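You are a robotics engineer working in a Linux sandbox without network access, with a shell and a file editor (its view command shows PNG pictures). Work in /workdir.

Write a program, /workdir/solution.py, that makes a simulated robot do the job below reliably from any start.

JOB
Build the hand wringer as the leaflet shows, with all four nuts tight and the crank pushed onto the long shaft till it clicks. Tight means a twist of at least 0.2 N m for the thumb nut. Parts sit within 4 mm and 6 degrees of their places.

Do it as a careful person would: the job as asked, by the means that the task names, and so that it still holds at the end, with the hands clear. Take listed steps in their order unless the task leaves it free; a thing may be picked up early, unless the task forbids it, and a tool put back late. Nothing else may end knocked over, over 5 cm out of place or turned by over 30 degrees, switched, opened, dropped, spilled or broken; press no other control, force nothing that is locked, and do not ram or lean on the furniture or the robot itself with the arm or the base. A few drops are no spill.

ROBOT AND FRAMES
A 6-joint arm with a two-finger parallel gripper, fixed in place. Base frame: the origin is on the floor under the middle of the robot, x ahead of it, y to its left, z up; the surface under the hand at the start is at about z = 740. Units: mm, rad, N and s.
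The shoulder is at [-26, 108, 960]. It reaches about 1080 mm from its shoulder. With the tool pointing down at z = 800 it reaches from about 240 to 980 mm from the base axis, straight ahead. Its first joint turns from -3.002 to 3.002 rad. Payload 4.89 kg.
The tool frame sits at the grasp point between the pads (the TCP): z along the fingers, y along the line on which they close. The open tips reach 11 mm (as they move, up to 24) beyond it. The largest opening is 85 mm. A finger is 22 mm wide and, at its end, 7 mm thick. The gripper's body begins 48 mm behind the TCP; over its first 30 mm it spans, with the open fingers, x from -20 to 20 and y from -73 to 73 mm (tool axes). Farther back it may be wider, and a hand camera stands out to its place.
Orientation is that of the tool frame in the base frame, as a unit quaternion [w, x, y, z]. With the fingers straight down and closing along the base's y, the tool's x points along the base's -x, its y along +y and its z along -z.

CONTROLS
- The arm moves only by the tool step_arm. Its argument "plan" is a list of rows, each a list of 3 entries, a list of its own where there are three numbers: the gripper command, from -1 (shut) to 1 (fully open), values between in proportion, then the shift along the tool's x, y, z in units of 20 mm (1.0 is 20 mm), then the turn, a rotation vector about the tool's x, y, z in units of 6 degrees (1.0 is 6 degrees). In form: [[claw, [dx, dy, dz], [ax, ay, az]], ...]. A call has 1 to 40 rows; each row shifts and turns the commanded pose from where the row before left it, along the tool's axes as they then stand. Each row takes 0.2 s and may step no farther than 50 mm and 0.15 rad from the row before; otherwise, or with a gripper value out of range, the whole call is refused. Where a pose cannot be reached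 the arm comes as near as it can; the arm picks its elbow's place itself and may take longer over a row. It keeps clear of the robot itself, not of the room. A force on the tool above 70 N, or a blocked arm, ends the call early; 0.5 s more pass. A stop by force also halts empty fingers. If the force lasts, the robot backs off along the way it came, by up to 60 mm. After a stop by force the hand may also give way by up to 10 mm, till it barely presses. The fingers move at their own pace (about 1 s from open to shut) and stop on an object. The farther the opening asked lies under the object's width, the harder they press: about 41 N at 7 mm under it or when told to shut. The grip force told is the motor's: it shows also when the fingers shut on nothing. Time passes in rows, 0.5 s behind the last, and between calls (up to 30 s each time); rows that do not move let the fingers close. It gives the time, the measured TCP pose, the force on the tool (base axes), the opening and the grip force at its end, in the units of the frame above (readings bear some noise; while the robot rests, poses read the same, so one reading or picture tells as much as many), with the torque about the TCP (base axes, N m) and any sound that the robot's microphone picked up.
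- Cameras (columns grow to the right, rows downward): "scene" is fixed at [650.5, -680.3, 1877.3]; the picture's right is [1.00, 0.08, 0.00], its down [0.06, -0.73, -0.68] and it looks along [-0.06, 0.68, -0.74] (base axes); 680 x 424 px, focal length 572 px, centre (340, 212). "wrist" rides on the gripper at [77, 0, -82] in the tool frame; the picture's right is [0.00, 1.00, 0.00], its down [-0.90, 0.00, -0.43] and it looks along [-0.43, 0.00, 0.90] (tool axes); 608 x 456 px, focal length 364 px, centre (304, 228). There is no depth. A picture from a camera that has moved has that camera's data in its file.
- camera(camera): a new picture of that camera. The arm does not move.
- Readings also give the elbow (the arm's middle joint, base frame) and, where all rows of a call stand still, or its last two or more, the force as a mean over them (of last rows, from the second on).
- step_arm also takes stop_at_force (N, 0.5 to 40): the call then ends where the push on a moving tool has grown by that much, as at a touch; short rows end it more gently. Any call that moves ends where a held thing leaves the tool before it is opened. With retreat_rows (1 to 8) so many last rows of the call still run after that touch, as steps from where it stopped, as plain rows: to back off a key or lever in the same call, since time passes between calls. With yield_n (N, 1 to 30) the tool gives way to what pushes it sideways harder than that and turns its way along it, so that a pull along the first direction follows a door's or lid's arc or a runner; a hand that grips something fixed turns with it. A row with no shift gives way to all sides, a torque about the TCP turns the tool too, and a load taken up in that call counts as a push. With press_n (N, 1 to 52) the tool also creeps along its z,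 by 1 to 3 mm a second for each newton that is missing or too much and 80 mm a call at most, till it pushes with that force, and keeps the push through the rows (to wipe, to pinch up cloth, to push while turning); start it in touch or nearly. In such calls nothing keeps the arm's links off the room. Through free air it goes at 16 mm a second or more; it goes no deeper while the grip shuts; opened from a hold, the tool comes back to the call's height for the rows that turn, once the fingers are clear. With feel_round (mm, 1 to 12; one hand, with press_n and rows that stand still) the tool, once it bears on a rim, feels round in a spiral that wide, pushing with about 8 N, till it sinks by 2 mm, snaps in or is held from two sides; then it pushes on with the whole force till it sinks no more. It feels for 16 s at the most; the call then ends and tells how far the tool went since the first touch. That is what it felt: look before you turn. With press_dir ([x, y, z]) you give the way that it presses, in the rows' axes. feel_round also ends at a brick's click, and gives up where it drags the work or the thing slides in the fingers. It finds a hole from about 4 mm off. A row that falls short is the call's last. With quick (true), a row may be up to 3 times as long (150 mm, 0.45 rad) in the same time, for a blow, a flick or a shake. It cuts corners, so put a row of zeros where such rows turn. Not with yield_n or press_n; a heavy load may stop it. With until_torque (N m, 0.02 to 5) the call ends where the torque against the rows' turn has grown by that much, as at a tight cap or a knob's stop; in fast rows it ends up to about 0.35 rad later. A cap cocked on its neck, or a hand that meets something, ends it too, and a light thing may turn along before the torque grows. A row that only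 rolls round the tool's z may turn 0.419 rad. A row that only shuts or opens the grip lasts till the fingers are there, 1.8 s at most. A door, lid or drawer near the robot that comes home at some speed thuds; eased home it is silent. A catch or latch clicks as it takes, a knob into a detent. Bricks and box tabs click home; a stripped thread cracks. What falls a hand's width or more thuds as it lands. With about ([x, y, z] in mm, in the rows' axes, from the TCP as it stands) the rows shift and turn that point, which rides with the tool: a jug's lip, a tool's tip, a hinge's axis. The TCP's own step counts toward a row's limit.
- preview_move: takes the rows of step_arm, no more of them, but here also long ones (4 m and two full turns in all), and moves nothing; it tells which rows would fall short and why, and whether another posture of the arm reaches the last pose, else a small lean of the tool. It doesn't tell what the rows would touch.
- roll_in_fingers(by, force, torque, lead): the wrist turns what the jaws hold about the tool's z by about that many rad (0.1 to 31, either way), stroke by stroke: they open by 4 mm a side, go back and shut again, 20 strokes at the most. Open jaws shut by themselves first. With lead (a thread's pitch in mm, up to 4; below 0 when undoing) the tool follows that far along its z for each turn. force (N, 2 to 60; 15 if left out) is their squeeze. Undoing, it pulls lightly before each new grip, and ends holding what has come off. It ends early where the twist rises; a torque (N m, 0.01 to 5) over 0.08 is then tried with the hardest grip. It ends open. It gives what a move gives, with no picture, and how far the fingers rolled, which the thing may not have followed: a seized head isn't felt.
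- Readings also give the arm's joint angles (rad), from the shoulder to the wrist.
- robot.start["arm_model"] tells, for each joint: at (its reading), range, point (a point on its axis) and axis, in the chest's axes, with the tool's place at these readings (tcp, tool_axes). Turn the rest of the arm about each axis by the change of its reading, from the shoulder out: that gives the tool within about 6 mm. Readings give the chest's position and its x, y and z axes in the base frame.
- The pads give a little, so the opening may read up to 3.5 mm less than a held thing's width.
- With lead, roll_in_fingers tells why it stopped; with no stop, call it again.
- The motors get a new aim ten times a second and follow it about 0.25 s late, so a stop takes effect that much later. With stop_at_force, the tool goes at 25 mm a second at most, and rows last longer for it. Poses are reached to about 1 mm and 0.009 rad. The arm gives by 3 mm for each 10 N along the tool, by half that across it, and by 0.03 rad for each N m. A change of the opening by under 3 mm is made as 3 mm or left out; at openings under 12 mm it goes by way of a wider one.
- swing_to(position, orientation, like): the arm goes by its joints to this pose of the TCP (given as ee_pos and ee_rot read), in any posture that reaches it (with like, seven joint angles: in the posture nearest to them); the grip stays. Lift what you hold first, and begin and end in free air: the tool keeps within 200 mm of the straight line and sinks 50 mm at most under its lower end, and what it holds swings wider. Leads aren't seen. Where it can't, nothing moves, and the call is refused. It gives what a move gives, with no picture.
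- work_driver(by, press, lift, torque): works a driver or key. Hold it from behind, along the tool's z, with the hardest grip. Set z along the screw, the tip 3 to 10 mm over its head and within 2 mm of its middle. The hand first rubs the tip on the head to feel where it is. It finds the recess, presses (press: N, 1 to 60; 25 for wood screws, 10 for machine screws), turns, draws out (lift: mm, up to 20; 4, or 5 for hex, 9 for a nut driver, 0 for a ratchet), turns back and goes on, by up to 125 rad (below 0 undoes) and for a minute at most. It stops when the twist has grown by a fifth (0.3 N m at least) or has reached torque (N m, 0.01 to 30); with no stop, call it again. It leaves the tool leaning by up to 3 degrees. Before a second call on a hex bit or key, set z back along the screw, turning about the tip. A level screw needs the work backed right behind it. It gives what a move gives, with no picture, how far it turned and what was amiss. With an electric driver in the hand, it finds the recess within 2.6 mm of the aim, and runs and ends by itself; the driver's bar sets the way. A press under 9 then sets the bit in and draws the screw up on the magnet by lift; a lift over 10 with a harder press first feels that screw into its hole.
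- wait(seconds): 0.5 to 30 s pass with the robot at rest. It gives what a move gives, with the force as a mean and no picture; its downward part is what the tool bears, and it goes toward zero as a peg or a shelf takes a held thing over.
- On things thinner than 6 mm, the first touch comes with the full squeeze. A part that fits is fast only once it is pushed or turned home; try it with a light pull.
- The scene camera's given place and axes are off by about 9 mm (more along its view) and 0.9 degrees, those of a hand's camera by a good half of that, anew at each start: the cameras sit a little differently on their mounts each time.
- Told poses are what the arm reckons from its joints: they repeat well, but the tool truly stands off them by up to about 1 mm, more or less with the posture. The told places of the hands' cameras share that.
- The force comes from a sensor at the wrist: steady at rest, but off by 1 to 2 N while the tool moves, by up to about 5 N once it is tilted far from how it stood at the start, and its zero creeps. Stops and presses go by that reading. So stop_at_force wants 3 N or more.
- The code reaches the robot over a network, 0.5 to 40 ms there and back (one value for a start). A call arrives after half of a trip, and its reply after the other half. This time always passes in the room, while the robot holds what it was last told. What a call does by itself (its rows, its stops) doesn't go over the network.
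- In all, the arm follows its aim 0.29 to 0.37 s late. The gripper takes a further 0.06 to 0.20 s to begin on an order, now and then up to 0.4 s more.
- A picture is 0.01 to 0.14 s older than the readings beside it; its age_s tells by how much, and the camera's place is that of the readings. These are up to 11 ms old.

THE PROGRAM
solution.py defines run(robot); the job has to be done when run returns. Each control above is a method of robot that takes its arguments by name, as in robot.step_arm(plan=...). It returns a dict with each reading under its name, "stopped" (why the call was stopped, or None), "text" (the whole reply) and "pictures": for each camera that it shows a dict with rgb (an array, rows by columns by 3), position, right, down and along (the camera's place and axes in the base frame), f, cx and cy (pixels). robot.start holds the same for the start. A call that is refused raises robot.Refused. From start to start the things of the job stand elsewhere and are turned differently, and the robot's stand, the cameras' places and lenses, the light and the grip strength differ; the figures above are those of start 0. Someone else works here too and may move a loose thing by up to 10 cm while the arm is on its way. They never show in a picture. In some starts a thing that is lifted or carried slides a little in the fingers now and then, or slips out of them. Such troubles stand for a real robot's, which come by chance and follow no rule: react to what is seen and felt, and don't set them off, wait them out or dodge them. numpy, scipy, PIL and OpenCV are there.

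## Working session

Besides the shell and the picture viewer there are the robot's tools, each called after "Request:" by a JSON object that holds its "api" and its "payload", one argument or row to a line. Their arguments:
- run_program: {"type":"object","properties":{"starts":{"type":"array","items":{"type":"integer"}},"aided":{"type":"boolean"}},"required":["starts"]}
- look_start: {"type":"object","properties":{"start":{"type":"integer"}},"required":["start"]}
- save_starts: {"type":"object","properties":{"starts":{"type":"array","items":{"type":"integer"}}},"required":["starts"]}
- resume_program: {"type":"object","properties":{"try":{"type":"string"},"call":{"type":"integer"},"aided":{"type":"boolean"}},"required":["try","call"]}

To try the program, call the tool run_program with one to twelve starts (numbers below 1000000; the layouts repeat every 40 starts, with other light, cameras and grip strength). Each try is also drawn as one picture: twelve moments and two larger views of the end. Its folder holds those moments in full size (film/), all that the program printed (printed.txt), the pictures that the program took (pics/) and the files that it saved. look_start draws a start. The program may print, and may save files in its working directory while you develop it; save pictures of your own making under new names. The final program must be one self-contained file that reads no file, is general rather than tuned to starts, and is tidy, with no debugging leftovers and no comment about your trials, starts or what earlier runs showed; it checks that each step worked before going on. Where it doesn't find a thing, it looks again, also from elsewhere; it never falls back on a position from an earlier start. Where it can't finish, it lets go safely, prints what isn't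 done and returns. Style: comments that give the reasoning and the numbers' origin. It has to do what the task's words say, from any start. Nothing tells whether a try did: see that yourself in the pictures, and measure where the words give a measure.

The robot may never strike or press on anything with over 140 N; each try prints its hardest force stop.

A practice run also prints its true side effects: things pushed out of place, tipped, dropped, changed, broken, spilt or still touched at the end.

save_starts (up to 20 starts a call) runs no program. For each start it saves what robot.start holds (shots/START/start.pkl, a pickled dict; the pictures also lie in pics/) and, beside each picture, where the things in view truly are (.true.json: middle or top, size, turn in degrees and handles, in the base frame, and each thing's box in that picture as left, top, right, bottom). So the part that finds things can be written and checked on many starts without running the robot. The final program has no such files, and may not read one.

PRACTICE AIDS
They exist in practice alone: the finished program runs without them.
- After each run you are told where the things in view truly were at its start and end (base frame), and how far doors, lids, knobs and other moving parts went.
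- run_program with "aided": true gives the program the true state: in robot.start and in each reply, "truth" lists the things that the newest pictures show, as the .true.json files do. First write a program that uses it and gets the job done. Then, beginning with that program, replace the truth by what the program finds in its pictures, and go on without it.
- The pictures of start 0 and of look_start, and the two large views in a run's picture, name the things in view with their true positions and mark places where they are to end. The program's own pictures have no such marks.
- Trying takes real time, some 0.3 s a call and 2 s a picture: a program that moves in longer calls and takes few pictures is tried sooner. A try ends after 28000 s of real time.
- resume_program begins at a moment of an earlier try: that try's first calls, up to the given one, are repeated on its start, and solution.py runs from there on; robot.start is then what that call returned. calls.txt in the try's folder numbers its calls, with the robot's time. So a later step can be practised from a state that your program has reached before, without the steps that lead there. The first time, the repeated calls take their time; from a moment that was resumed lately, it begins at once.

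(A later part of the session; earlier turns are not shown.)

Request:
{"api": "run_program", "payload": {
  "starts": [52,93,96,98,101,109,110,116]
}}

```text
start 52: the program ran to its end; ended at 1514 s after 603 calls; force stops 0; side effects: wr nut0 on the floor; picture: runs/026_start52/film.png
truly, at the start (base frame, mm): lower bearing block middle [486.0, 434.0, 749.0], turned -96.0 degrees; middle bearing block middle [542.0, 288.0, 762.0], turned 23.0 degrees; upper bearing block middle [825.0, 562.0, 754.0], turned 54.0 degrees; rubber buffer middle [744.0, 87.0, 750.0], turned 121.0 degrees; lower bearing block middle [380.0, 401.0, 749.0], turned 43.0 degrees; middle bearing block middle [647.0, 311.0, 762.0], turned -24.0 degrees; upper bearing block middle [604.0, 216.0, 754.0], turned 13.0 degrees; rubber buffer middle [1011.0, 399.0, 750.0], turned 169.0 degrees; drive roller middle [352.0, 679.0, 768.0], turned -42.0 degrees; pressure roller middle [301.0, 744.0, 768.0], turned -42.0 degrees; top bar middle [456.0, 622.0, 746.0], turned 40.0 degrees; drip pan middle [856.0, 289.0, 753.0], turned -35.0 degrees; thumb nut middle [651.0, 158.0, 748.0], turned 75.0 degrees; thumb nut middle [711.0, 266.0, 748.0], turned 114.0 degrees; thumb nut middle [668.0, 79.0, 748.0], turned 155.0 degrees; thumb nut middle [902.0, 103.0, 748.0], turned 85.0 degrees
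truly, at the end (base frame, mm): lower bearing block middle [541.0, 569.0, 824.0], turned -45.0 degrees; middle bearing block middle [711.0, 399.0, 855.0], turned 135.0 degrees; upper bearing block middle [711.0, 399.0, 892.0], turned 135.0 degrees; lower bearing block middle [711.0, 399.0, 824.0], turned 135.0 degrees; middle bearing block middle [541.0, 568.0, 855.0], turned -45.0 degrees; upper bearing block middle [540.0, 569.0, 892.0], turned 135.0 degrees; rubber buffer middle [710.0, 398.0, 905.0], turned -160.0 degrees; drive roller middle [635.0, 476.0, 832.0], turned 45.0 degrees; pressure roller middle [627.0, 483.0, 876.0], turned -135.0 degrees; top bar middle [626.0, 485.0, 921.0], turned -45.0 degrees; drip pan middle [626.0, 485.0, 761.0], turned -45.0 degrees; thumb nut middle [415.0, 185.0, 8.0], turned -107.0 degrees; thumb nut middle [559.0, 588.0, 935.0], turned -59.0 degrees; thumb nut middle [729.0, 418.0, 935.0], turned -28.0 degrees; thumb nut middle [692.0, 381.0, 935.0], turned -123.0 degrees; wringer crank middle [767.0, 194.0, 751.0], turned -41.0 degrees
[212] set down upper block [ 100. -175.]
[213] Trying again, since the part has left the fingers.
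[220] looked for ['upper block'] pics 36 38 found [('upper block', [116.0, -136.0, 0.0], 0)] missing []
[267] set down buffer [225.  -0.]
[465] Trying again, since the part has left the fingers.
[472] looked for ['nut'] pics 63 65 found [('nut', [-78.0, -103.0, 0.0], 0)] missing []
[480] Trying again, since the part has left the fingers.
[487] looked for ['nut'] pics 67 69 found [('nut', [-212.0, -150.0, 0.0], 0)] missing []
[578] Trying again, since the front left nut is not felt between the fingers.
[584] Trying again, since the front left nut is not felt between the fingers.
[590] Trying again, since the front left nut is not felt between the fingers.
[596] Trying again, since the front left nut is not felt between the fingers.
[602] Stopping, since the front left nut is not felt between the fingers.
[603] Not done: the crank is not in its place; the nuts are not tight.
calls 603 pics 75 cpu 60

start 93: the program ran to its end; ended at 1674 s after 678 calls; force stops 0; side effects: none; picture: runs/026_start93/film.png
truly, at the start (base frame, mm): lower bearing block middle [450.0, 610.0, 749.0], turned -42.0 degrees; middle bearing block middle [509.0, 499.0, 762.0], turned -43.0 degrees; upper bearing block middle [607.0, 477.0, 754.0], turned 161.0 degrees; rubber buffer middle [654.0, 326.0, 750.0], turned -83.0 degrees; lower bearing block middle [493.0, 564.0, 749.0], turned 100.0 degrees; middle bearing block middle [517.0, 427.0, 762.0], turned -39.0 degrees; upper bearing block middle [807.0, 435.0, 754.0], turned -138.0 degrees; rubber buffer middle [806.0, 669.0, 750.0], turned -18.0 degrees; drive roller middle [365.0, 762.0, 768.0], turned -46.0 degrees; pressure roller middle [318.0, 830.0, 768.0], turned -46.0 degrees; top bar middle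 [467.0, 726.0, 746.0], turned 47.0 degrees; drip pan middle [930.0, 515.0, 753.0], turned -40.0 degrees; thumb nut middle [663.0, 406.0, 748.0], turned -6.0 degrees; thumb nut middle [771.0, 387.0, 748.0], turned -125.0 degrees; thumb nut middle [761.0, 245.0, 748.0], turned -2.0 degrees; thumb nut middle [705.0, 300.0, 748.0], turned -51.0 degrees
truly, at the end (base frame, mm): lower bearing block middle [576.0, 675.0, 824.0], turned -45.0 degrees; middle bearing block middle [576.0, 675.0, 855.0], turned -45.0 degrees; upper bearing block middle [576.0, 676.0, 892.0], turned 135.0 degrees; lower bearing block middle [746.0, 506.0, 824.0], turned 135.0 degrees; middle bearing block middle [746.0, 505.0, 855.0], turned -45.0 degrees; upper bearing block middle [745.0, 505.0, 892.0], turned 135.0 degrees; rubber buffer middle [576.0, 676.0, 905.0], turned -4.0 degrees; drive roller middle [670.0, 582.0, 832.0], turned 45.0 degrees; pressure roller middle [662.0, 590.0, 876.0], turned -135.0 degrees; top bar middle [661.0, 591.0, 921.0], turned -45.0 degrees; drip pan middle [661.0, 590.0, 761.0], turned 135.0 degrees; thumb nut middle [595.0, 694.0, 935.0], turned 62.0 degrees; thumb nut middle [728.0, 487.0, 935.0], turned 22.0 degrees; thumb nut middle [431.0, 844.0, 748.0], turned 164.0 degrees; wringer crank middle [846.0, 302.0, 751.0], turned -46.0 degrees; roller rest middle [346.0, 800.0, 748.0], turned -46.0 degrees
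[25] set down buffer [ 200. -125.]
[36] take failed pan
[295] Trying again, since the part has left the fingers.
[302] looked for ['nut'] pics 52 54 found [('nut', [250.0, -126.0, 0.0], 0)] missing []
[359] Trying again, since the part has left the fingers.
[366] looked for ['nut'] pics 59 61 found [('nut', [228.0, 6.0, 0.0], 0)] missing []
[368] take failed nut
[377] Trying again, since the nut has shifted too far in the fingers.
[377] set down nut [ 150. -150.]
[439] Trying again, since the part has left the fingers.
[446] looked for ['nut'] pics 70 72 found [('nut', [243.0, -121.0, 0.0], 0)] missing []
[454] Trying again, since the part has left the fingers.
[461] looked for ['nut'] pics 74 76 found [('nut', [268.0, -79.0, 0.0], 0)] missing []
[518] Trying again, since the nut has shifted too far in the fingers.
[518] set down nut [ 150. -150.]
[533] Trying again, since the part has left the fingers.
[540] looked for ['nut'] pics 84 86 found [('nut', [-19.0, -148.0, 16.0], 180)] missing []
[548] Trying again, since the fingers did not get hold of the nut.
[554] looked for ['nut'] pics 88 90 found [('nut', [-10.0, -147.0, 0.0], 0)] missing []
[587] not seated front left nut [-0.1  0.5 -1.5] 1.2 0.53
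[653] Trying again, since the front left nut is not felt between the fingers.
[659] Trying again, since the front left nut is not felt between the fingers.
[665] Trying again, since the front left nut is not felt between the fingers.
[671] Trying again, since the front left nut is not felt between the fingers.
[677] Stopping, since the front left nut is not felt between the fingers.
[678] Not done: the crank is not in its place; the nuts are not tight.
calls 678 pics 99 cpu 77

start 96: the program ran to its end; ended at 1420 s after 585 calls; force stops 0; side effects: none; picture: runs/026_start96/film.png
truly, at the start (base frame, mm): lower bearing block middle [623.0, 347.0, 749.0], turned 106.0 degrees; middle bearing block middle [684.0, 642.0, 762.0], turned -179.0 degrees; upper bearing block middle [877.0, 577.0, 754.0], turned -34.0 degrees; rubber buffer middle [738.0, 294.0, 750.0], turned -49.0 degrees; lower bearing block middle [501.0, 406.0, 749.0], turned -141.0 degrees; middle bearing block middle [555.0, 280.0, 762.0], turned 66.0 degrees; upper bearing block middle [644.0, 217.0, 754.0], turned 140.0 degrees; rubber buffer middle [817.0, 300.0, 750.0], turned 136.0 degrees; drive roller middle [413.0, 655.0, 768.0], turned -42.0 degrees; pressure roller middle [362.0, 719.0, 768.0], turned -42.0 degrees; top bar middle [527.0, 638.0, 746.0], turned -139.0 degrees; drip pan middle [973.0, 354.0, 753.0], turned 19.0 degrees; thumb nut middle [690.0, 181.0, 748.0], turned 95.0 degrees; thumb nut middle [706.0, 247.0, 748.0], turned 132.0 degrees; thumb nut middle [757.0, 161.0, 748.0], turned -164.0 degrees; thumb nut middle [1018.0, 141.0, 748.0], turned -64.0 degrees
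truly, at the end (base frame, mm): 
[23] set down upper block [-550. -125.]
[34] take failed pan
[40] looked for ['pan'] pics 12 14 found [('pan', [328.0, 47.0, 0.0], 0)] missing []
[101] Trying again, since the part has left the fingers.
[108] looked for ['lower block'] pics 22 24 found [('lower block', [-88.0, -205.0, 0.0], 0)] missing []
[172] Trying again, since the part has left the fingers.
[179] looked for ['middle block'] pics 35 37 found [('middle block', [-120.0, 103.0, 0.0], 0)] missing []
[225] Trying again, since the part has left the fingers.
[232] looked for ['upper block'] pics 45 47 found [('upper block', [-446.0, -78.0, 0.0], 0)] missing []
[264] Trying again, since the part has left the fingers.
[271] looked for ['upper block'] pics 52 54 found [('upper block', [-364.0, -156.0, 14.0], 91)] missing []
[278] set down upper block [-550. -124.]
[380] Trying again, since the part has left the fingers.
[387] looked for ['nut'] pics 72 74 found [('nut', [190.0, -114.0, 16.0], 180)] missing []
[395] Trying again, since the fingers did not get hold of the nut.
[401] looked for ['nut'] pics 76 78 found [('nut', [198.0, -112.0, 0.0], 0)] missing []
[455] Trying again, since the part has left the fingers.
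[462] looked for ['nut'] pics 83 85 found [('nut', [205.0, -114.0, 0.0], 0)] missing []
[518] Trying again, since the nut has shifted too far in the fingers.
[518] set down nut [ 200. -125.]
[534] Trying again, since the nut has shifted too far in the fingers.
[534] set down nut [ 200. -125.]
[550] Trying again, since the nut has shifted too far in the fingers.
[550] set down nut [ 200. -125.]
[566] Trying again, since the nut has shifted too far in the fingers.
[566] set down nut [ 200. -125.]
[582] Stopping, since the nut has shifted too far in the fingers.
[582] set down nut [ 200. -125.]
[585] Not done: the back right nut is not in its place; the front left nut is not in its place; the crank is not in its place; the nuts are not tight.
calls 585 pics 102 cpu 81

start 98: the program ran to its end; ended at 3316 s after 1407 calls; force stops 0; side effects: none; picture: runs/026_start98/film.png
truly, at the start (base frame, mm): lower bearing block middle [463.0, 454.0, 749.0], turned 129.0 degrees; middle bearing block middle [539.0, 523.0, 762.0], turned -135.0 degrees; upper bearing block middle [622.0, 320.0, 754.0], turned 129.0 degrees; rubber buffer middle [766.0, 232.0, 750.0], turned 17.0 degrees; lower bearing block middle [589.0, 434.0, 749.0], turned 169.0 degrees; middle bearing block middle [543.0, 379.0, 762.0], turned 48.0 degrees; upper bearing block middle [713.0, 282.0, 754.0], turned 73.0 degrees; rubber buffer middle [827.0, 495.0, 750.0], turned 97.0 degrees; drive roller middle [420.0, 658.0, 768.0], turned -45.0 degrees; pressure roller middle [373.0, 725.0, 768.0], turned -45.0 degrees; top bar middle [491.0, 612.0, 746.0], turned 45.0 degrees; drip pan middle [1025.0, 307.0, 753.0], turned -62.0 degrees; thumb nut middle [723.0, 147.0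, 748.0], turned 172.0 degrees; thumb nut middle [900.0, 514.0, 748.0], turned 148.0 degrees; thumb nut middle [765.0, 114.0, 748.0], turned -46.0 degrees; thumb nut middle [921.0, 66.0, 748.0], turned -73.0 degrees
truly, at the end (base frame, mm): lower bearing block middle [611.0, 570.0, 824.0], turned 135.0 degrees; middle bearing block middle [781.0, 399.0, 855.0], turned -45.0 degrees; upper bearing block middle [611.0, 570.0, 892.0], turned -45.0 degrees; rubber buffer middle [610.0, 569.0, 905.0], turned -66.0 degrees; lower bearing block middle [781.0, 400.0, 824.0], turned 135.0 degrees; middle bearing block middle [611.0, 569.0, 855.0], turned 135.0 degrees; upper bearing block middle [781.0, 400.0, 891.0], turned 135.0 degrees; rubber buffer middle [781.0, 399.0, 904.0], turned -174.0 degrees; drive roller middle [705.0, 476.0, 832.0], turned -135.0 degrees; pressure roller middle [696.0, 483.0, 876.0], turned -135.0 degrees; top bar middle [697.0, 485.0, 921.0], turned -45.0 degrees; drip pan middle [696.0, 484.0, 761.0], turned 135.0 degrees; thumb nut middle [763.0, 381.0, 934.0], turned 115.0 degrees; thumb nut middle [593.0, 551.0, 935.0], turned -75.0 degrees; thumb nut middle [800.0, 418.0, 934.0], turned -126.0 degrees; thumb nut middle [630.0, 588.0, 935.0], turned -54.0 degrees
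wn buffer [  25. -160.]
[407] set down buffer [  25. -160.]
[421] set down buffer [  25. -160.]
[435] set down buffer [  25. -160.]
[449] set down buffer [  25. -160.]
[463] set down buffer [  25. -160.]
[477] set down buffer [  25. -160.]
[484] Trying again, since the buffer could not be taken.
[491] set down buffer [  25. -160.]
[505] set down buffer [  25. -160.]
[519] set down buffer [  25. -160.]
[533] set down buffer [  25. -160.]
[547] set down buffer [  25. -160.]
[561] set down buffer [  25. -160.]
[575] set down buffer [  25. -160.]
[589] set down buffer [  25. -160.]
[603] set down buffer [  25. -160.]
[617] set down buffer [  25. -160.]
[631] set down buffer [  25. -160.]
[645] set down buffer [  25. -160.]
[654] take failed buffer
[660] looked for ['buffer'] pics 102 104 found [('buffer', [18.0, -161.0, 11.0], 90)] missing []
[667] set down buffer [  25. -160.]
[674] Trying again, since the buffer could not be taken.
[681] set down buffer [  25. -160.]
[695] set down buffer [  25. -160.]
[709] set down buffer [  25. -160.]
[723] set down buffer [  25. -160.]
[737] set down buffer [  25. -160.]
[751] set down buffer [  25. -160.]
[765] set down buffer [  25. -160.]
[768] Trying again, since the part has left the fingers.
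[775] looked for ['buffer'] pics 121 123 found [('buffer', [25.0, -140.0, 11.0], 90)] missing []
[783] set down buffer [  25. -150.]
[798] Trying again, since the part has left the fingers.
[805] looked for ['buffer'] pics 127 129 found [('buffer', [-26.0, -191.0, 0.0], 0)] missing []
[827] take failed buffer
[834] Trying again, since the fingers did not get hold of the buffer.
[840] looked for ['buffer'] pics 136 138 found [('buffer', [85.0, 99.0, 0.0], 0)] missing []
[847] Trying again, since the part has left the fingers.
[854] looked for ['buffer'] pics 140 142 found [('buffer', [85.0, 99.0, 0.0], 0)] missing []
[1045] set down nut [ 200. -125.]
[1046] Trying again, since the part has left the fingers.
[1053] looked for ['nut'] pics 160 162 found [('nut', [132.0, 112.0, 16.0], 180)] missing []
[1061] set down nut [ 200. -125.]
[1077] Trying again, since the fingers did not get hold of the nut.
[1083] looked for ['nut'] pics 166 168 found [('nut', [194.0, -124.0, 0.0], 0)] missing []
[1090] Trying again, since the part has left the fingers.
[1097] looked for ['nut'] pics 170 172 found [('nut', [187.0, -119.0, 0.0], 0)] missing []
[1406] crank [ 0.9 -0.1 -0.3] -2.7 0.8
[1407] The wringer is built.
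calls 1407 pics 178 cpu 164

start 101: the program ran to its end; ended at 2266 s after 846 calls; force stops 0; side effects: none; picture: runs/026_start101/film.png
truly, at the start (base frame, mm): lower bearing block middle [456.0, 347.0, 749.0], turned 23.0 degrees; middle bearing block middle [517.0, 284.0, 762.0], turned -21.0 degrees; upper bearing block middle [659.0, 145.0, 754.0], turned -129.0 degrees; rubber buffer middle [762.0, 62.0, 750.0], turned -131.0 degrees; lower bearing block middle [829.0, 301.0, 749.0], turned -33.0 degrees; middle bearing block middle [682.0, 310.0, 762.0], turned -139.0 degrees; upper bearing block middle [589.0, 258.0, 754.0], turned -78.0 degrees; rubber buffer middle [885.0, 489.0, 750.0], turned -118.0 degrees; drive roller middle [402.0, 571.0, 768.0], turned -43.0 degrees; pressure roller middle [351.0, 637.0, 768.0], turned -43.0 degrees; top bar middle [478.0, 509.0, 746.0], turned 44.0 degrees; drip pan middle [1025.0, 222.0, 753.0], turned 7.0 degrees; thumb nut middle [664.0, 210.0, 748.0], turned -174.0 degrees; thumb nut middle [908.0, 421.0, 748.0], turned -166.0 degrees; thumb nut middle [859.0, 243.0, 748.0], turned 103.0 degrees; thumb nut middle [963.0, -7.0, 748.0], turned -26.0 degrees
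truly, at the end (base frame, mm): lower bearing block middle [612.0, 499.0, 824.0], turned -45.0 degrees; middle bearing block middle [612.0, 499.0, 855.0], turned -45.0 degrees; upper bearing block middle [781.0, 329.0, 891.0], turned -45.0 degrees; lower bearing block middle [781.0, 329.0, 824.0], turned -45.0 degrees; middle bearing block middle [781.0, 330.0, 855.0], turned -45.0 degrees; upper bearing block middle [611.0, 499.0, 892.0], turned -45.0 degrees; rubber buffer middle [781.0, 329.0, 904.0], turned -137.0 degrees; drive roller middle [706.0, 406.0, 832.0], turned -135.0 degrees; pressure roller middle [697.0, 414.0, 876.0], turned -135.0 degrees; top bar middle [697.0, 414.0, 921.0], turned -45.0 degrees; drip pan middle [696.0, 414.0, 761.0], turned -45.0 degrees; thumb nut middle [630.0, 517.0, 935.0], turned -177.0 degrees; thumb nut middle [593.0, 480.0, 935.0], turned -11.0 degrees; thumb nut middle [763.0, 310.0, 934.0], turned 43.0 degrees; thumb nut middle [800.0, 347.0, 934.0], turned -92.0 degrees; wringer crank middle [827.0, 283.0, 799.0], turned -138.0 degrees
[85] set down lower block [ 225. -100.]
[845] crank [ 0.5  1.3 -0.5] -0.9 0.7
[846] The wringer is built.
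calls 846 pics 66 cpu 68

start 109: the program ran to its end; ended at 2212 s after 851 calls; force stops 0; side effects: none; picture: runs/026_start109/film.png
truly, at the start (base frame, mm): lower bearing block middle [421.0, 493.0, 749.0], turned 93.0 degrees; middle bearing block middle [711.0, 380.0, 762.0], turned 124.0 degrees; upper bearing block middle [673.0, 246.0, 754.0], turned -126.0 degrees; rubber buffer middle [689.0, 306.0, 750.0], turned 51.0 degrees; lower bearing block middle [579.0, 510.0, 749.0], turned 16.0 degrees; middle bearing block middle [825.0, 325.0, 762.0], turned -47.0 degrees; upper bearing block middle [865.0, 553.0, 754.0], turned 2.0 degrees; rubber buffer middle [628.0, 314.0, 750.0], turned -80.0 degrees; drive roller middle [448.0, 705.0, 768.0], turned -45.0 degrees; pressure roller middle [400.0, 772.0, 768.0], turned -45.0 degrees; top bar middle [534.0, 645.0, 746.0], turned 37.0 degrees; drip pan middle [1019.0, 382.0, 753.0], turned 101.0 degrees; thumb nut middle [792.0, 137.0, 748.0], turned 101.0 degrees; thumb nut middle [749.0, 251.0, 748.0], turned 2.0 degrees; thumb nut middle [856.0, 125.0, 748.0], turned -46.0 degrees; thumb nut middle [952.0, 133.0, 748.0], turned -26.0 degrees
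truly, at the end (base frame, mm): lower bearing block middle [647.0, 605.0, 824.0], turned 134.0 degrees; middle bearing block middle [647.0, 605.0, 855.0], turned 135.0 degrees; rubber buffer middle [816.0, 435.0, 904.0], turned 89.0 degrees; lower bearing block middle [817.0, 435.0, 824.0], turned -45.0 degrees; middle bearing block middle [817.0, 436.0, 855.0], turned 135.0 degrees; upper bearing block middle [816.0, 435.0, 891.0], turned -45.0 degrees; drive roller middle [741.0, 512.0, 832.0], turned -135.0 degrees; pressure roller middle [732.0, 521.0, 876.0], turned -135.0 degrees; top bar middle [732.0, 520.0, 921.0], turned -45.0 degrees; drip pan middle [731.0, 520.0, 761.0], turned -46.0 degrees; thumb nut middle [665.0, 623.0, 935.0], turned -1.0 degrees; thumb nut middle [835.0, 453.0, 934.0], turned 120.0 degrees; thumb nut middle [629.0, 586.0, 935.0], turned -18.0 degrees; wringer crank middle [862.0, 389.0, 799.0], turned -137.0 degrees
[23] set down upper block [   0. -150.]
[209] Trying again, since the fingers did not get hold of the upper block.
[215] looked for ['upper block'] pics 36 38 found [('upper block', [-88.0, -135.0, 0.0], 0)] missing []
[850] crank [ 0.6  0.4 -0. ] -1.3 0.76
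[851] The wringer is built.
calls 851 pics 67 cpu 55

start 110: the program ran to its end; ended at 2495 s after 973 calls; force stops 0; side effects: none; picture: runs/026_start110/film.png
truly, at the start (base frame, mm): lower bearing block middle [499.0, 504.0, 749.0], turned -46.0 degrees; middle bearing block middle [914.0, 429.0, 762.0], turned 11.0 degrees; upper bearing block middle [585.0, 354.0, 754.0], turned -116.0 degrees; rubber buffer middle [656.0, 353.0, 750.0], turned 44.0 degrees; lower bearing block middle [638.0, 433.0, 749.0], turned 25.0 degrees; middle bearing block middle [716.0, 317.0, 762.0], turned 82.0 degrees; upper bearing block middle [571.0, 490.0, 754.0], turned -17.0 degrees; rubber buffer middle [615.0, 281.0, 750.0], turned 93.0 degrees; drive roller middle [441.0, 693.0, 768.0], turned -45.0 degrees; pressure roller middle [392.0, 760.0, 768.0], turned -45.0 degrees; top bar middle [528.0, 646.0, 746.0], turned 45.0 degrees; drip pan middle [1032.0, 291.0, 753.0], turned -61.0 degrees; thumb nut middle [789.0, 126.0, 748.0], turned -37.0 degrees; thumb nut middle [759.0, 222.0, 748.0], turned 22.0 degrees; thumb nut middle [847.0, 364.0, 748.0], turned 122.0 degrees; thumb nut middle [877.0, 112.0, 748.0], turned 140.0 degrees
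truly, at the end (base frame, mm): lower bearing block middle [647.0, 606.0, 824.0], turned -45.0 degrees; middle bearing block middle [817.0, 435.0, 855.0], turned 135.0 degrees; upper bearing block middle [816.0, 435.0, 891.0], turned -45.0 degrees; rubber buffer middle [647.0, 605.0, 905.0], turned 67.0 degrees; lower bearing block middle [816.0, 435.0, 824.0], turned -46.0 degrees; middle bearing block middle [647.0, 605.0, 855.0], turned 135.0 degrees; upper bearing block middle [648.0, 605.0, 892.0], turned -45.0 degrees; rubber buffer middle [816.0, 435.0, 904.0], turned 120.0 degrees; drive roller middle [740.0, 512.0, 832.0], turned -135.0 degrees; pressure roller middle [733.0, 520.0, 876.0], turned -135.0 degrees; top bar middle [732.0, 520.0, 921.0], turned -45.0 degrees; drip pan middle [732.0, 519.0, 761.0], turned 135.0 degrees; thumb nut middle [665.0, 623.0, 935.0], turned -17.0 degrees; thumb nut middle [798.0, 416.0, 934.0], turned -48.0 degrees; thumb nut middle [629.0, 586.0, 935.0], turned 48.0 degrees; thumb nut middle [835.0, 453.0, 934.0], turned -135.0 degrees
[138] set down middle block [ 150. -150.]
[972] crank [ 0.4 -0.2  0.1] 0.8 0.77
[973] The wringer is built.
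calls 973 pics 64 cpu 56

start 116: the program ran to its end; ended at 2038 s after 780 calls; force stops 0; side effects: none; picture: runs/026_start116/film.png
truly, at the start (base frame, mm): lower bearing block middle [376.0, 514.0, 749.0], turned 40.0 degrees; middle bearing block middle [592.0, 282.0, 762.0], turned -40.0 degrees; upper bearing block middle [482.0, 405.0, 754.0], turned 128.0 degrees; rubber buffer middle [814.0, 311.0, 750.0], turned -22.0 degrees; lower bearing block middle [496.0, 500.0, 749.0], turned -29.0 degrees; middle bearing block middle [580.0, 436.0, 762.0], turned -79.0 degrees; upper bearing block middle [660.0, 258.0, 754.0], turned -48.0 degrees; rubber buffer middle [733.0, 563.0, 750.0], turned -128.0 degrees; drive roller middle [402.0, 720.0, 768.0], turned -48.0 degrees; pressure roller middle [358.0, 789.0, 768.0], turned -48.0 degrees; top bar middle [492.0, 648.0, 746.0], turned 47.0 degrees; drip pan middle [940.0, 544.0, 753.0], turned -80.0 degrees; thumb nut middle [843.0, 403.0, 748.0], turned 78.0 degrees; thumb nut middle [752.0, 222.0, 748.0], turned -133.0 degrees; thumb nut middle [718.0, 310.0, 748.0], turned -112.0 degrees; thumb nut middle [759.0, 79.0, 748.0], turned 130.0 degrees
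truly, at the end (base frame, mm): lower bearing block middle [746.0, 435.0, 824.0], turned -46.0 degrees; middle bearing block middle [746.0, 435.0, 855.0], turned -45.0 degrees; upper bearing block middle [576.0, 605.0, 892.0], turned 136.0 degrees; lower bearing block middle [576.0, 605.0, 824.0], turned -45.0 degrees; middle bearing block middle [576.0, 604.0, 855.0], turned -45.0 degrees; upper bearing block middle [746.0, 435.0, 891.0], turned -45.0 degrees; rubber buffer middle [746.0, 434.0, 904.0], turned 3.0 degrees; drive roller middle [670.0, 511.0, 832.0], turned -135.0 degrees; pressure roller middle [662.0, 519.0, 876.0], turned -135.0 degrees; top bar middle [662.0, 520.0, 921.0], turned -45.0 degrees; drip pan middle [661.0, 520.0, 761.0], turned -45.0 degrees; thumb nut middle [764.0, 453.0, 934.0], turned -14.0 degrees; thumb nut middle [728.0, 416.0, 934.0], turned 154.0 degrees; thumb nut middle [595.0, 623.0, 935.0], turned -111.0 degrees; thumb nut middle [558.0, 586.0, 935.0], turned 134.0 degrees; wringer crank middle [792.0, 388.0, 799.0], turned -137.0 degrees
[23] set down pan [ 525. -150.]
[278] Trying again, since the fingers did not get hold of the top bar.
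[284] looked for ['top bar'] pics 47 49 found [('top bar', [-249.0, 61.0, 0.0], 0)] missing []
[779] crank [ 0.8  0.6 -0. ] -1.6 0.81
[780] The wringer is built.
calls 780 pics 67 cpu 63
```

```bash
cd /workdir; sort -k4 -n /tmp/mem.txt | tail -2; pkill -f 'free -m'; grep -n "===== front left nut" runs/026_start52/log.txt; awk '/^#47[2-9] |^#48[0-9] |^#49[0-9] |^#50[0-9] /{p=1} p{print} /^#512 /{exit}' runs/026_start52/log.txt | cut -c1-230 | grep -v "^      fit" | head -70
```

```text
06:33 Mem: 3984 2476 1288 13 447 1508 15 15 315 15 316 15 15 315 315 15 316 15 315 15 315 15 316
06:52 Mem: 3984 2476 1334 13 409 1508 15 15 315 15 316 15 15 315 315 15 316 15 315 15 316 15 316
647:===== front left nut
660:===== front left nut
679:===== front left nut
#472 camera 65
looked for ['nut'] pics 63 65 found [('nut', [-78.0, -103.0, 0.0], 0)] missing []
  TAKE nut [ -78. -103.    0.] lean 0 across [0. 1. 0.] cost 0.0
#473 t1153 step 18  [497.4 467.3 842.9] F [0.5 0.  1. ] M [-0.02  0.01  0.03] w 41.2 0.0  err [-0.3 -0.   0.3] [-0.1 -0.1  0.2]
#474 camera 66
#475 t1155 step 6  [498.2 466.6 797.7] F [0.6 0.  1.1] M [0.03 0.09 0.02] w 41.2 0.0  err [-0.1 -0.4  0.1] [-0.1  0.1  0.2]
#476 t1157 step 10 {'stop_at_force': 8} [498.8 467.1 767.3] F [0.9 0.5 0.9] M [-0.05  0.08  0.02] w 41.2 0.0  err [ 0.3 -0.  -0.2] [-0.1  0.1  0.2]
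#477 t1159 step 1  [498.8 467.1 767.4] F [0.9 0.4 1. ] M [-0.11  0.12  0.02] w 26.0 34.7  err [ 0.3  0.  -0.1] [-0.1  0.1  0.2]
#478 t1160 step 3  [498.8 467.1 767.4] F [0.9 0.4 1.2] M [-0.09  0.13  0.01] w 26.0 34.5  err [ 0.3  0.  -0.1] [-0.1  0.1  0.2]
#479 t1162 step 8  [498.3 467.  801.6] F [0.5 0.4 0.1] M [-0.01  0.08  0.  ] w 26.0 34.8  err [-0.1 -0.1 -0.8] [-0.1  0.1  0.2]
#480 t1165 step 40  [343.  578.  802.9] F [0.8 0.8 0.3] M [-0.1   0.12  0.01] w 16.0 0.0 stopped in row 12: the held thing left the tool; the commanded pose is now the measured one Trying again, since the part has left the fingers
#481 t1168 step 7 {'stop_at_force': 10} [343.2 578.  843.1] F [0.4 0.7 0.2] M [-0.12  0.03  0.  ] w 16.0 0.0  err [0. 0. 0.] [0. 0. 0.]
===== front left nut
#482 t1171 step 12  [315.1 583.6 974.2] F [0.6 0.4 0.5] M [-0.06  0.07  0.02] w 85.1 0.0  err [-0.3  0.2  0.1] [0. 0. 0.]
#483 camera 67
#484 t1175 step 16  [330.4 552.9 973.9] F [0.5 0.6 0.8] M [-0.06  0.06  0.02] w 85.1 0.0  err [-0.4 -0.3 -0.1] [ 0.1  0.1 -0.1]
#485 camera 68
#486 t1179 step 16  [363.6 560.1 973.5] F [0.7 0.7 0.8] M [-0.11  0.11 -0.02] w 85.1 0.0  err [ 0.2 -0.1 -0.4] [-0.1  0.1 -0.2]
#487 camera 69
looked for ['nut'] pics 67 69 found [('nut', [-212.0, -150.0, 0.0], 0)] missing []
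  TAKE nut [-212. -150.    0.] lean 0 across [0. 1. 0.] cost 0.0
#488 t1187 step 17  [369.6 529.  842.8] F [0.9 0.5 0.9] M [-0.09  0.19  0.02] w 41.2 0.1  err [-0.1  0.3  0.2] [-0.1  0.2  0.1]
#489 camera 70
#490 t1189 step 6  [368.3 527.5 797.7] F [0.6 0.9 1.1] M [-0.19  0.08  0.01] w 41.2 0.1  err [0.1 0.  0.1] [-0.1 -0.  -0.1]
#491 t1191 step 10 {'stop_at_force': 8} [368.4 527.8 766.8] F [0.8 0.3 0.7] M [0.03 0.12 0.02] w 41.2 0.0  err [ 0.2  0.2 -0.6] [-0.1 -0.  -0.1]
#492 t1193 step 1  [368.3 527.8 766.9] F [0.9 0.2 0.8] M [0.   0.09 0.02] w 25.6 33.1  err [ 0.1  0.2 -0.5] [-0.1 -0.  -0.1]
#493 t1194 step 3  [368.3 527.8 766.9] F [0.9 0.3 0.9] M [-0.03  0.09  0.02] w 25.6 32.7  err [ 0.   0.2 -0.4] [-0.1 -0.  -0.1]
#494 t1196 step 8  [368.7 527.8 802.6] F [ 0.4  0.4 -0.1] M [-0.04  0.02  0.  ] w 25.6 32.2  err [0.4 0.3 0. ] [-0.1 -0.  -0.1]
#495 t1205 step 40  [547.4 577.1 991.2] F [ 0.4  0.7 -0.3] M [-0.09  0.06  0.  ] w 25.6 32.7  #496 t1206 step 2  [547.9 575.9 990.5] F [0.6 1.  0.5] M [-0.14  0.1   0.  ] w 25.6 32.7  err [ 0.2 -0.4 -0.3] [-0.2  0.   0.3]
#497 camera 71
   MEASURE nut [ 8.2  0.3 -6.2] [ 0.1 18.8 -0. ] 0.62
#498 t1208 step 6  [523.3 552.5 986.2] F [ 0.7  1.1 -0.6] M [-0.16  0.06 -0.03] w 25.6 33.1  err [-0.3  0.2 -0.1] [-0.1 -0.   0. ]
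#499 t1210 step 5 {'stop_at_force': 10} [523.8 553.1 976.3] F [0.6 2.  4.4] M [-0.17  0.05 -0.03] w 25.3 32.6  err [0.2 0.8 2.9] [ 0.1 -0.2  0. ]
#500 t1211 step 10 {'stop_at_force': 7} [524.1 552.7 974.1] F [-0.1  1.1  0.5] M [-0.19  0.02 -0.03] w 23.9 38.5 stopped in row 3: F err [0.5 0.3 0.1] [-0.1 -0.1  0. ]
   WIGGLE nut 1.8 24.8
#501 t1217 step 26  [524.4 552.8 974.1] F [1.6 0.6 3.5] M [0.02 0.07 0.02] w 23.9 38.6  err [0.8 0.5 1.6] [ 0.2 -0.3  0.3]
#502 t1219 step 9 {'stop_at_force': 7} [524.  552.5 973.2] F [0.6 0.1 0.2] M [-0.03  0.1   0.02] w 23.9 38.3 stopped in row 7: F err [0.3 0.2 0. ] [ 0.2 -0.3  0.2]
   WIGGLE nut 2.4 23.9
#503 t1225 step 26  [524.4 552.5 973.2] F [1.3 1.4 3.2] M [-0.09  0.   -0.03] w 23.9 38.2  err [0.8 0.2 1.7] [0.2 0.1 0.1]
#504 t1226 step 8 {'stop_at_force': 7} [524.  552.3 972.9] F [ 0.   1.  -0.2] M [-0.15  0.03 -0.03] w 23.9 38.4 stopped in row 7: F err [0.3 0.  0.1] [ 0.2 -0.   0.1]
   WIGGLE nut 3.5 23.6
#505 t1232 step 26  [524.2 552.4 972.8] F [1.9 1.2 3.7] M [-0.02  0.12  0.02] w 23.9 38.4  err [0.6 0.1 1.6] [ 0.2 -0.2  0.1]
#506 t1234 step 7 {'stop_at_force': 7} [524.2 552.3 972.7] F [1.2 0.8 0.3] M [-0.1   0.11  0.  ] w 23.9 38.1 stopped in row 6: F err [0.5 0.  0.1] [ 0.1 -0.   0.2]
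#507 t1236 step 5  [524.2 552.5 986.4] F [ 1.   0.6 -1. ] M [-0.03  0.13  0.02] w 23.9 38.4  err [0.5 0.2 0. ] [ 0.1 -0.1  0.2]
#508 t1238 step 6  [539.3 566.6 994. ] F [ 0.7  0.4 -0.4] M [-0.09  0.1   0.  ] w 23.9 37.9  err [0.9 0.1 0.5] [ 0.1 -0.1  0.2]
#509 camera 72
   MEASURE nut [ 3.  -0.1 -4.9] [ 0.  11.8 -0. ] 0.67
#510 t1239 step 5  [524.5 552.9 983.4] F [ 0.7  1.2 -0.4] M [-0.18  0.12 -0.04] w 23.9 38.3  err [ 0.9  0.6 -0. ] [0.3 0.  0.2]
#511 t1241 step 5 {'stop_at_force': 10} [524.5 553.1 970.5] F [1.  1.1 0.1] M [-0.07  0.06  0.  ] w 23.9 38.1  err [0.9 0.8 0.1] [0.3 0.  0.2]
#512 t1244 step 10 {'stop_at_force': 7} [525.1 553.2 966.2] F [3.8 5.4 3.7] M [-0.1   0.   -0.04] w 23.9 38.3 stopped in row 10: F err [ 1.5  0.9 -0.1] [ 0.6 -0.3  0.1]
```

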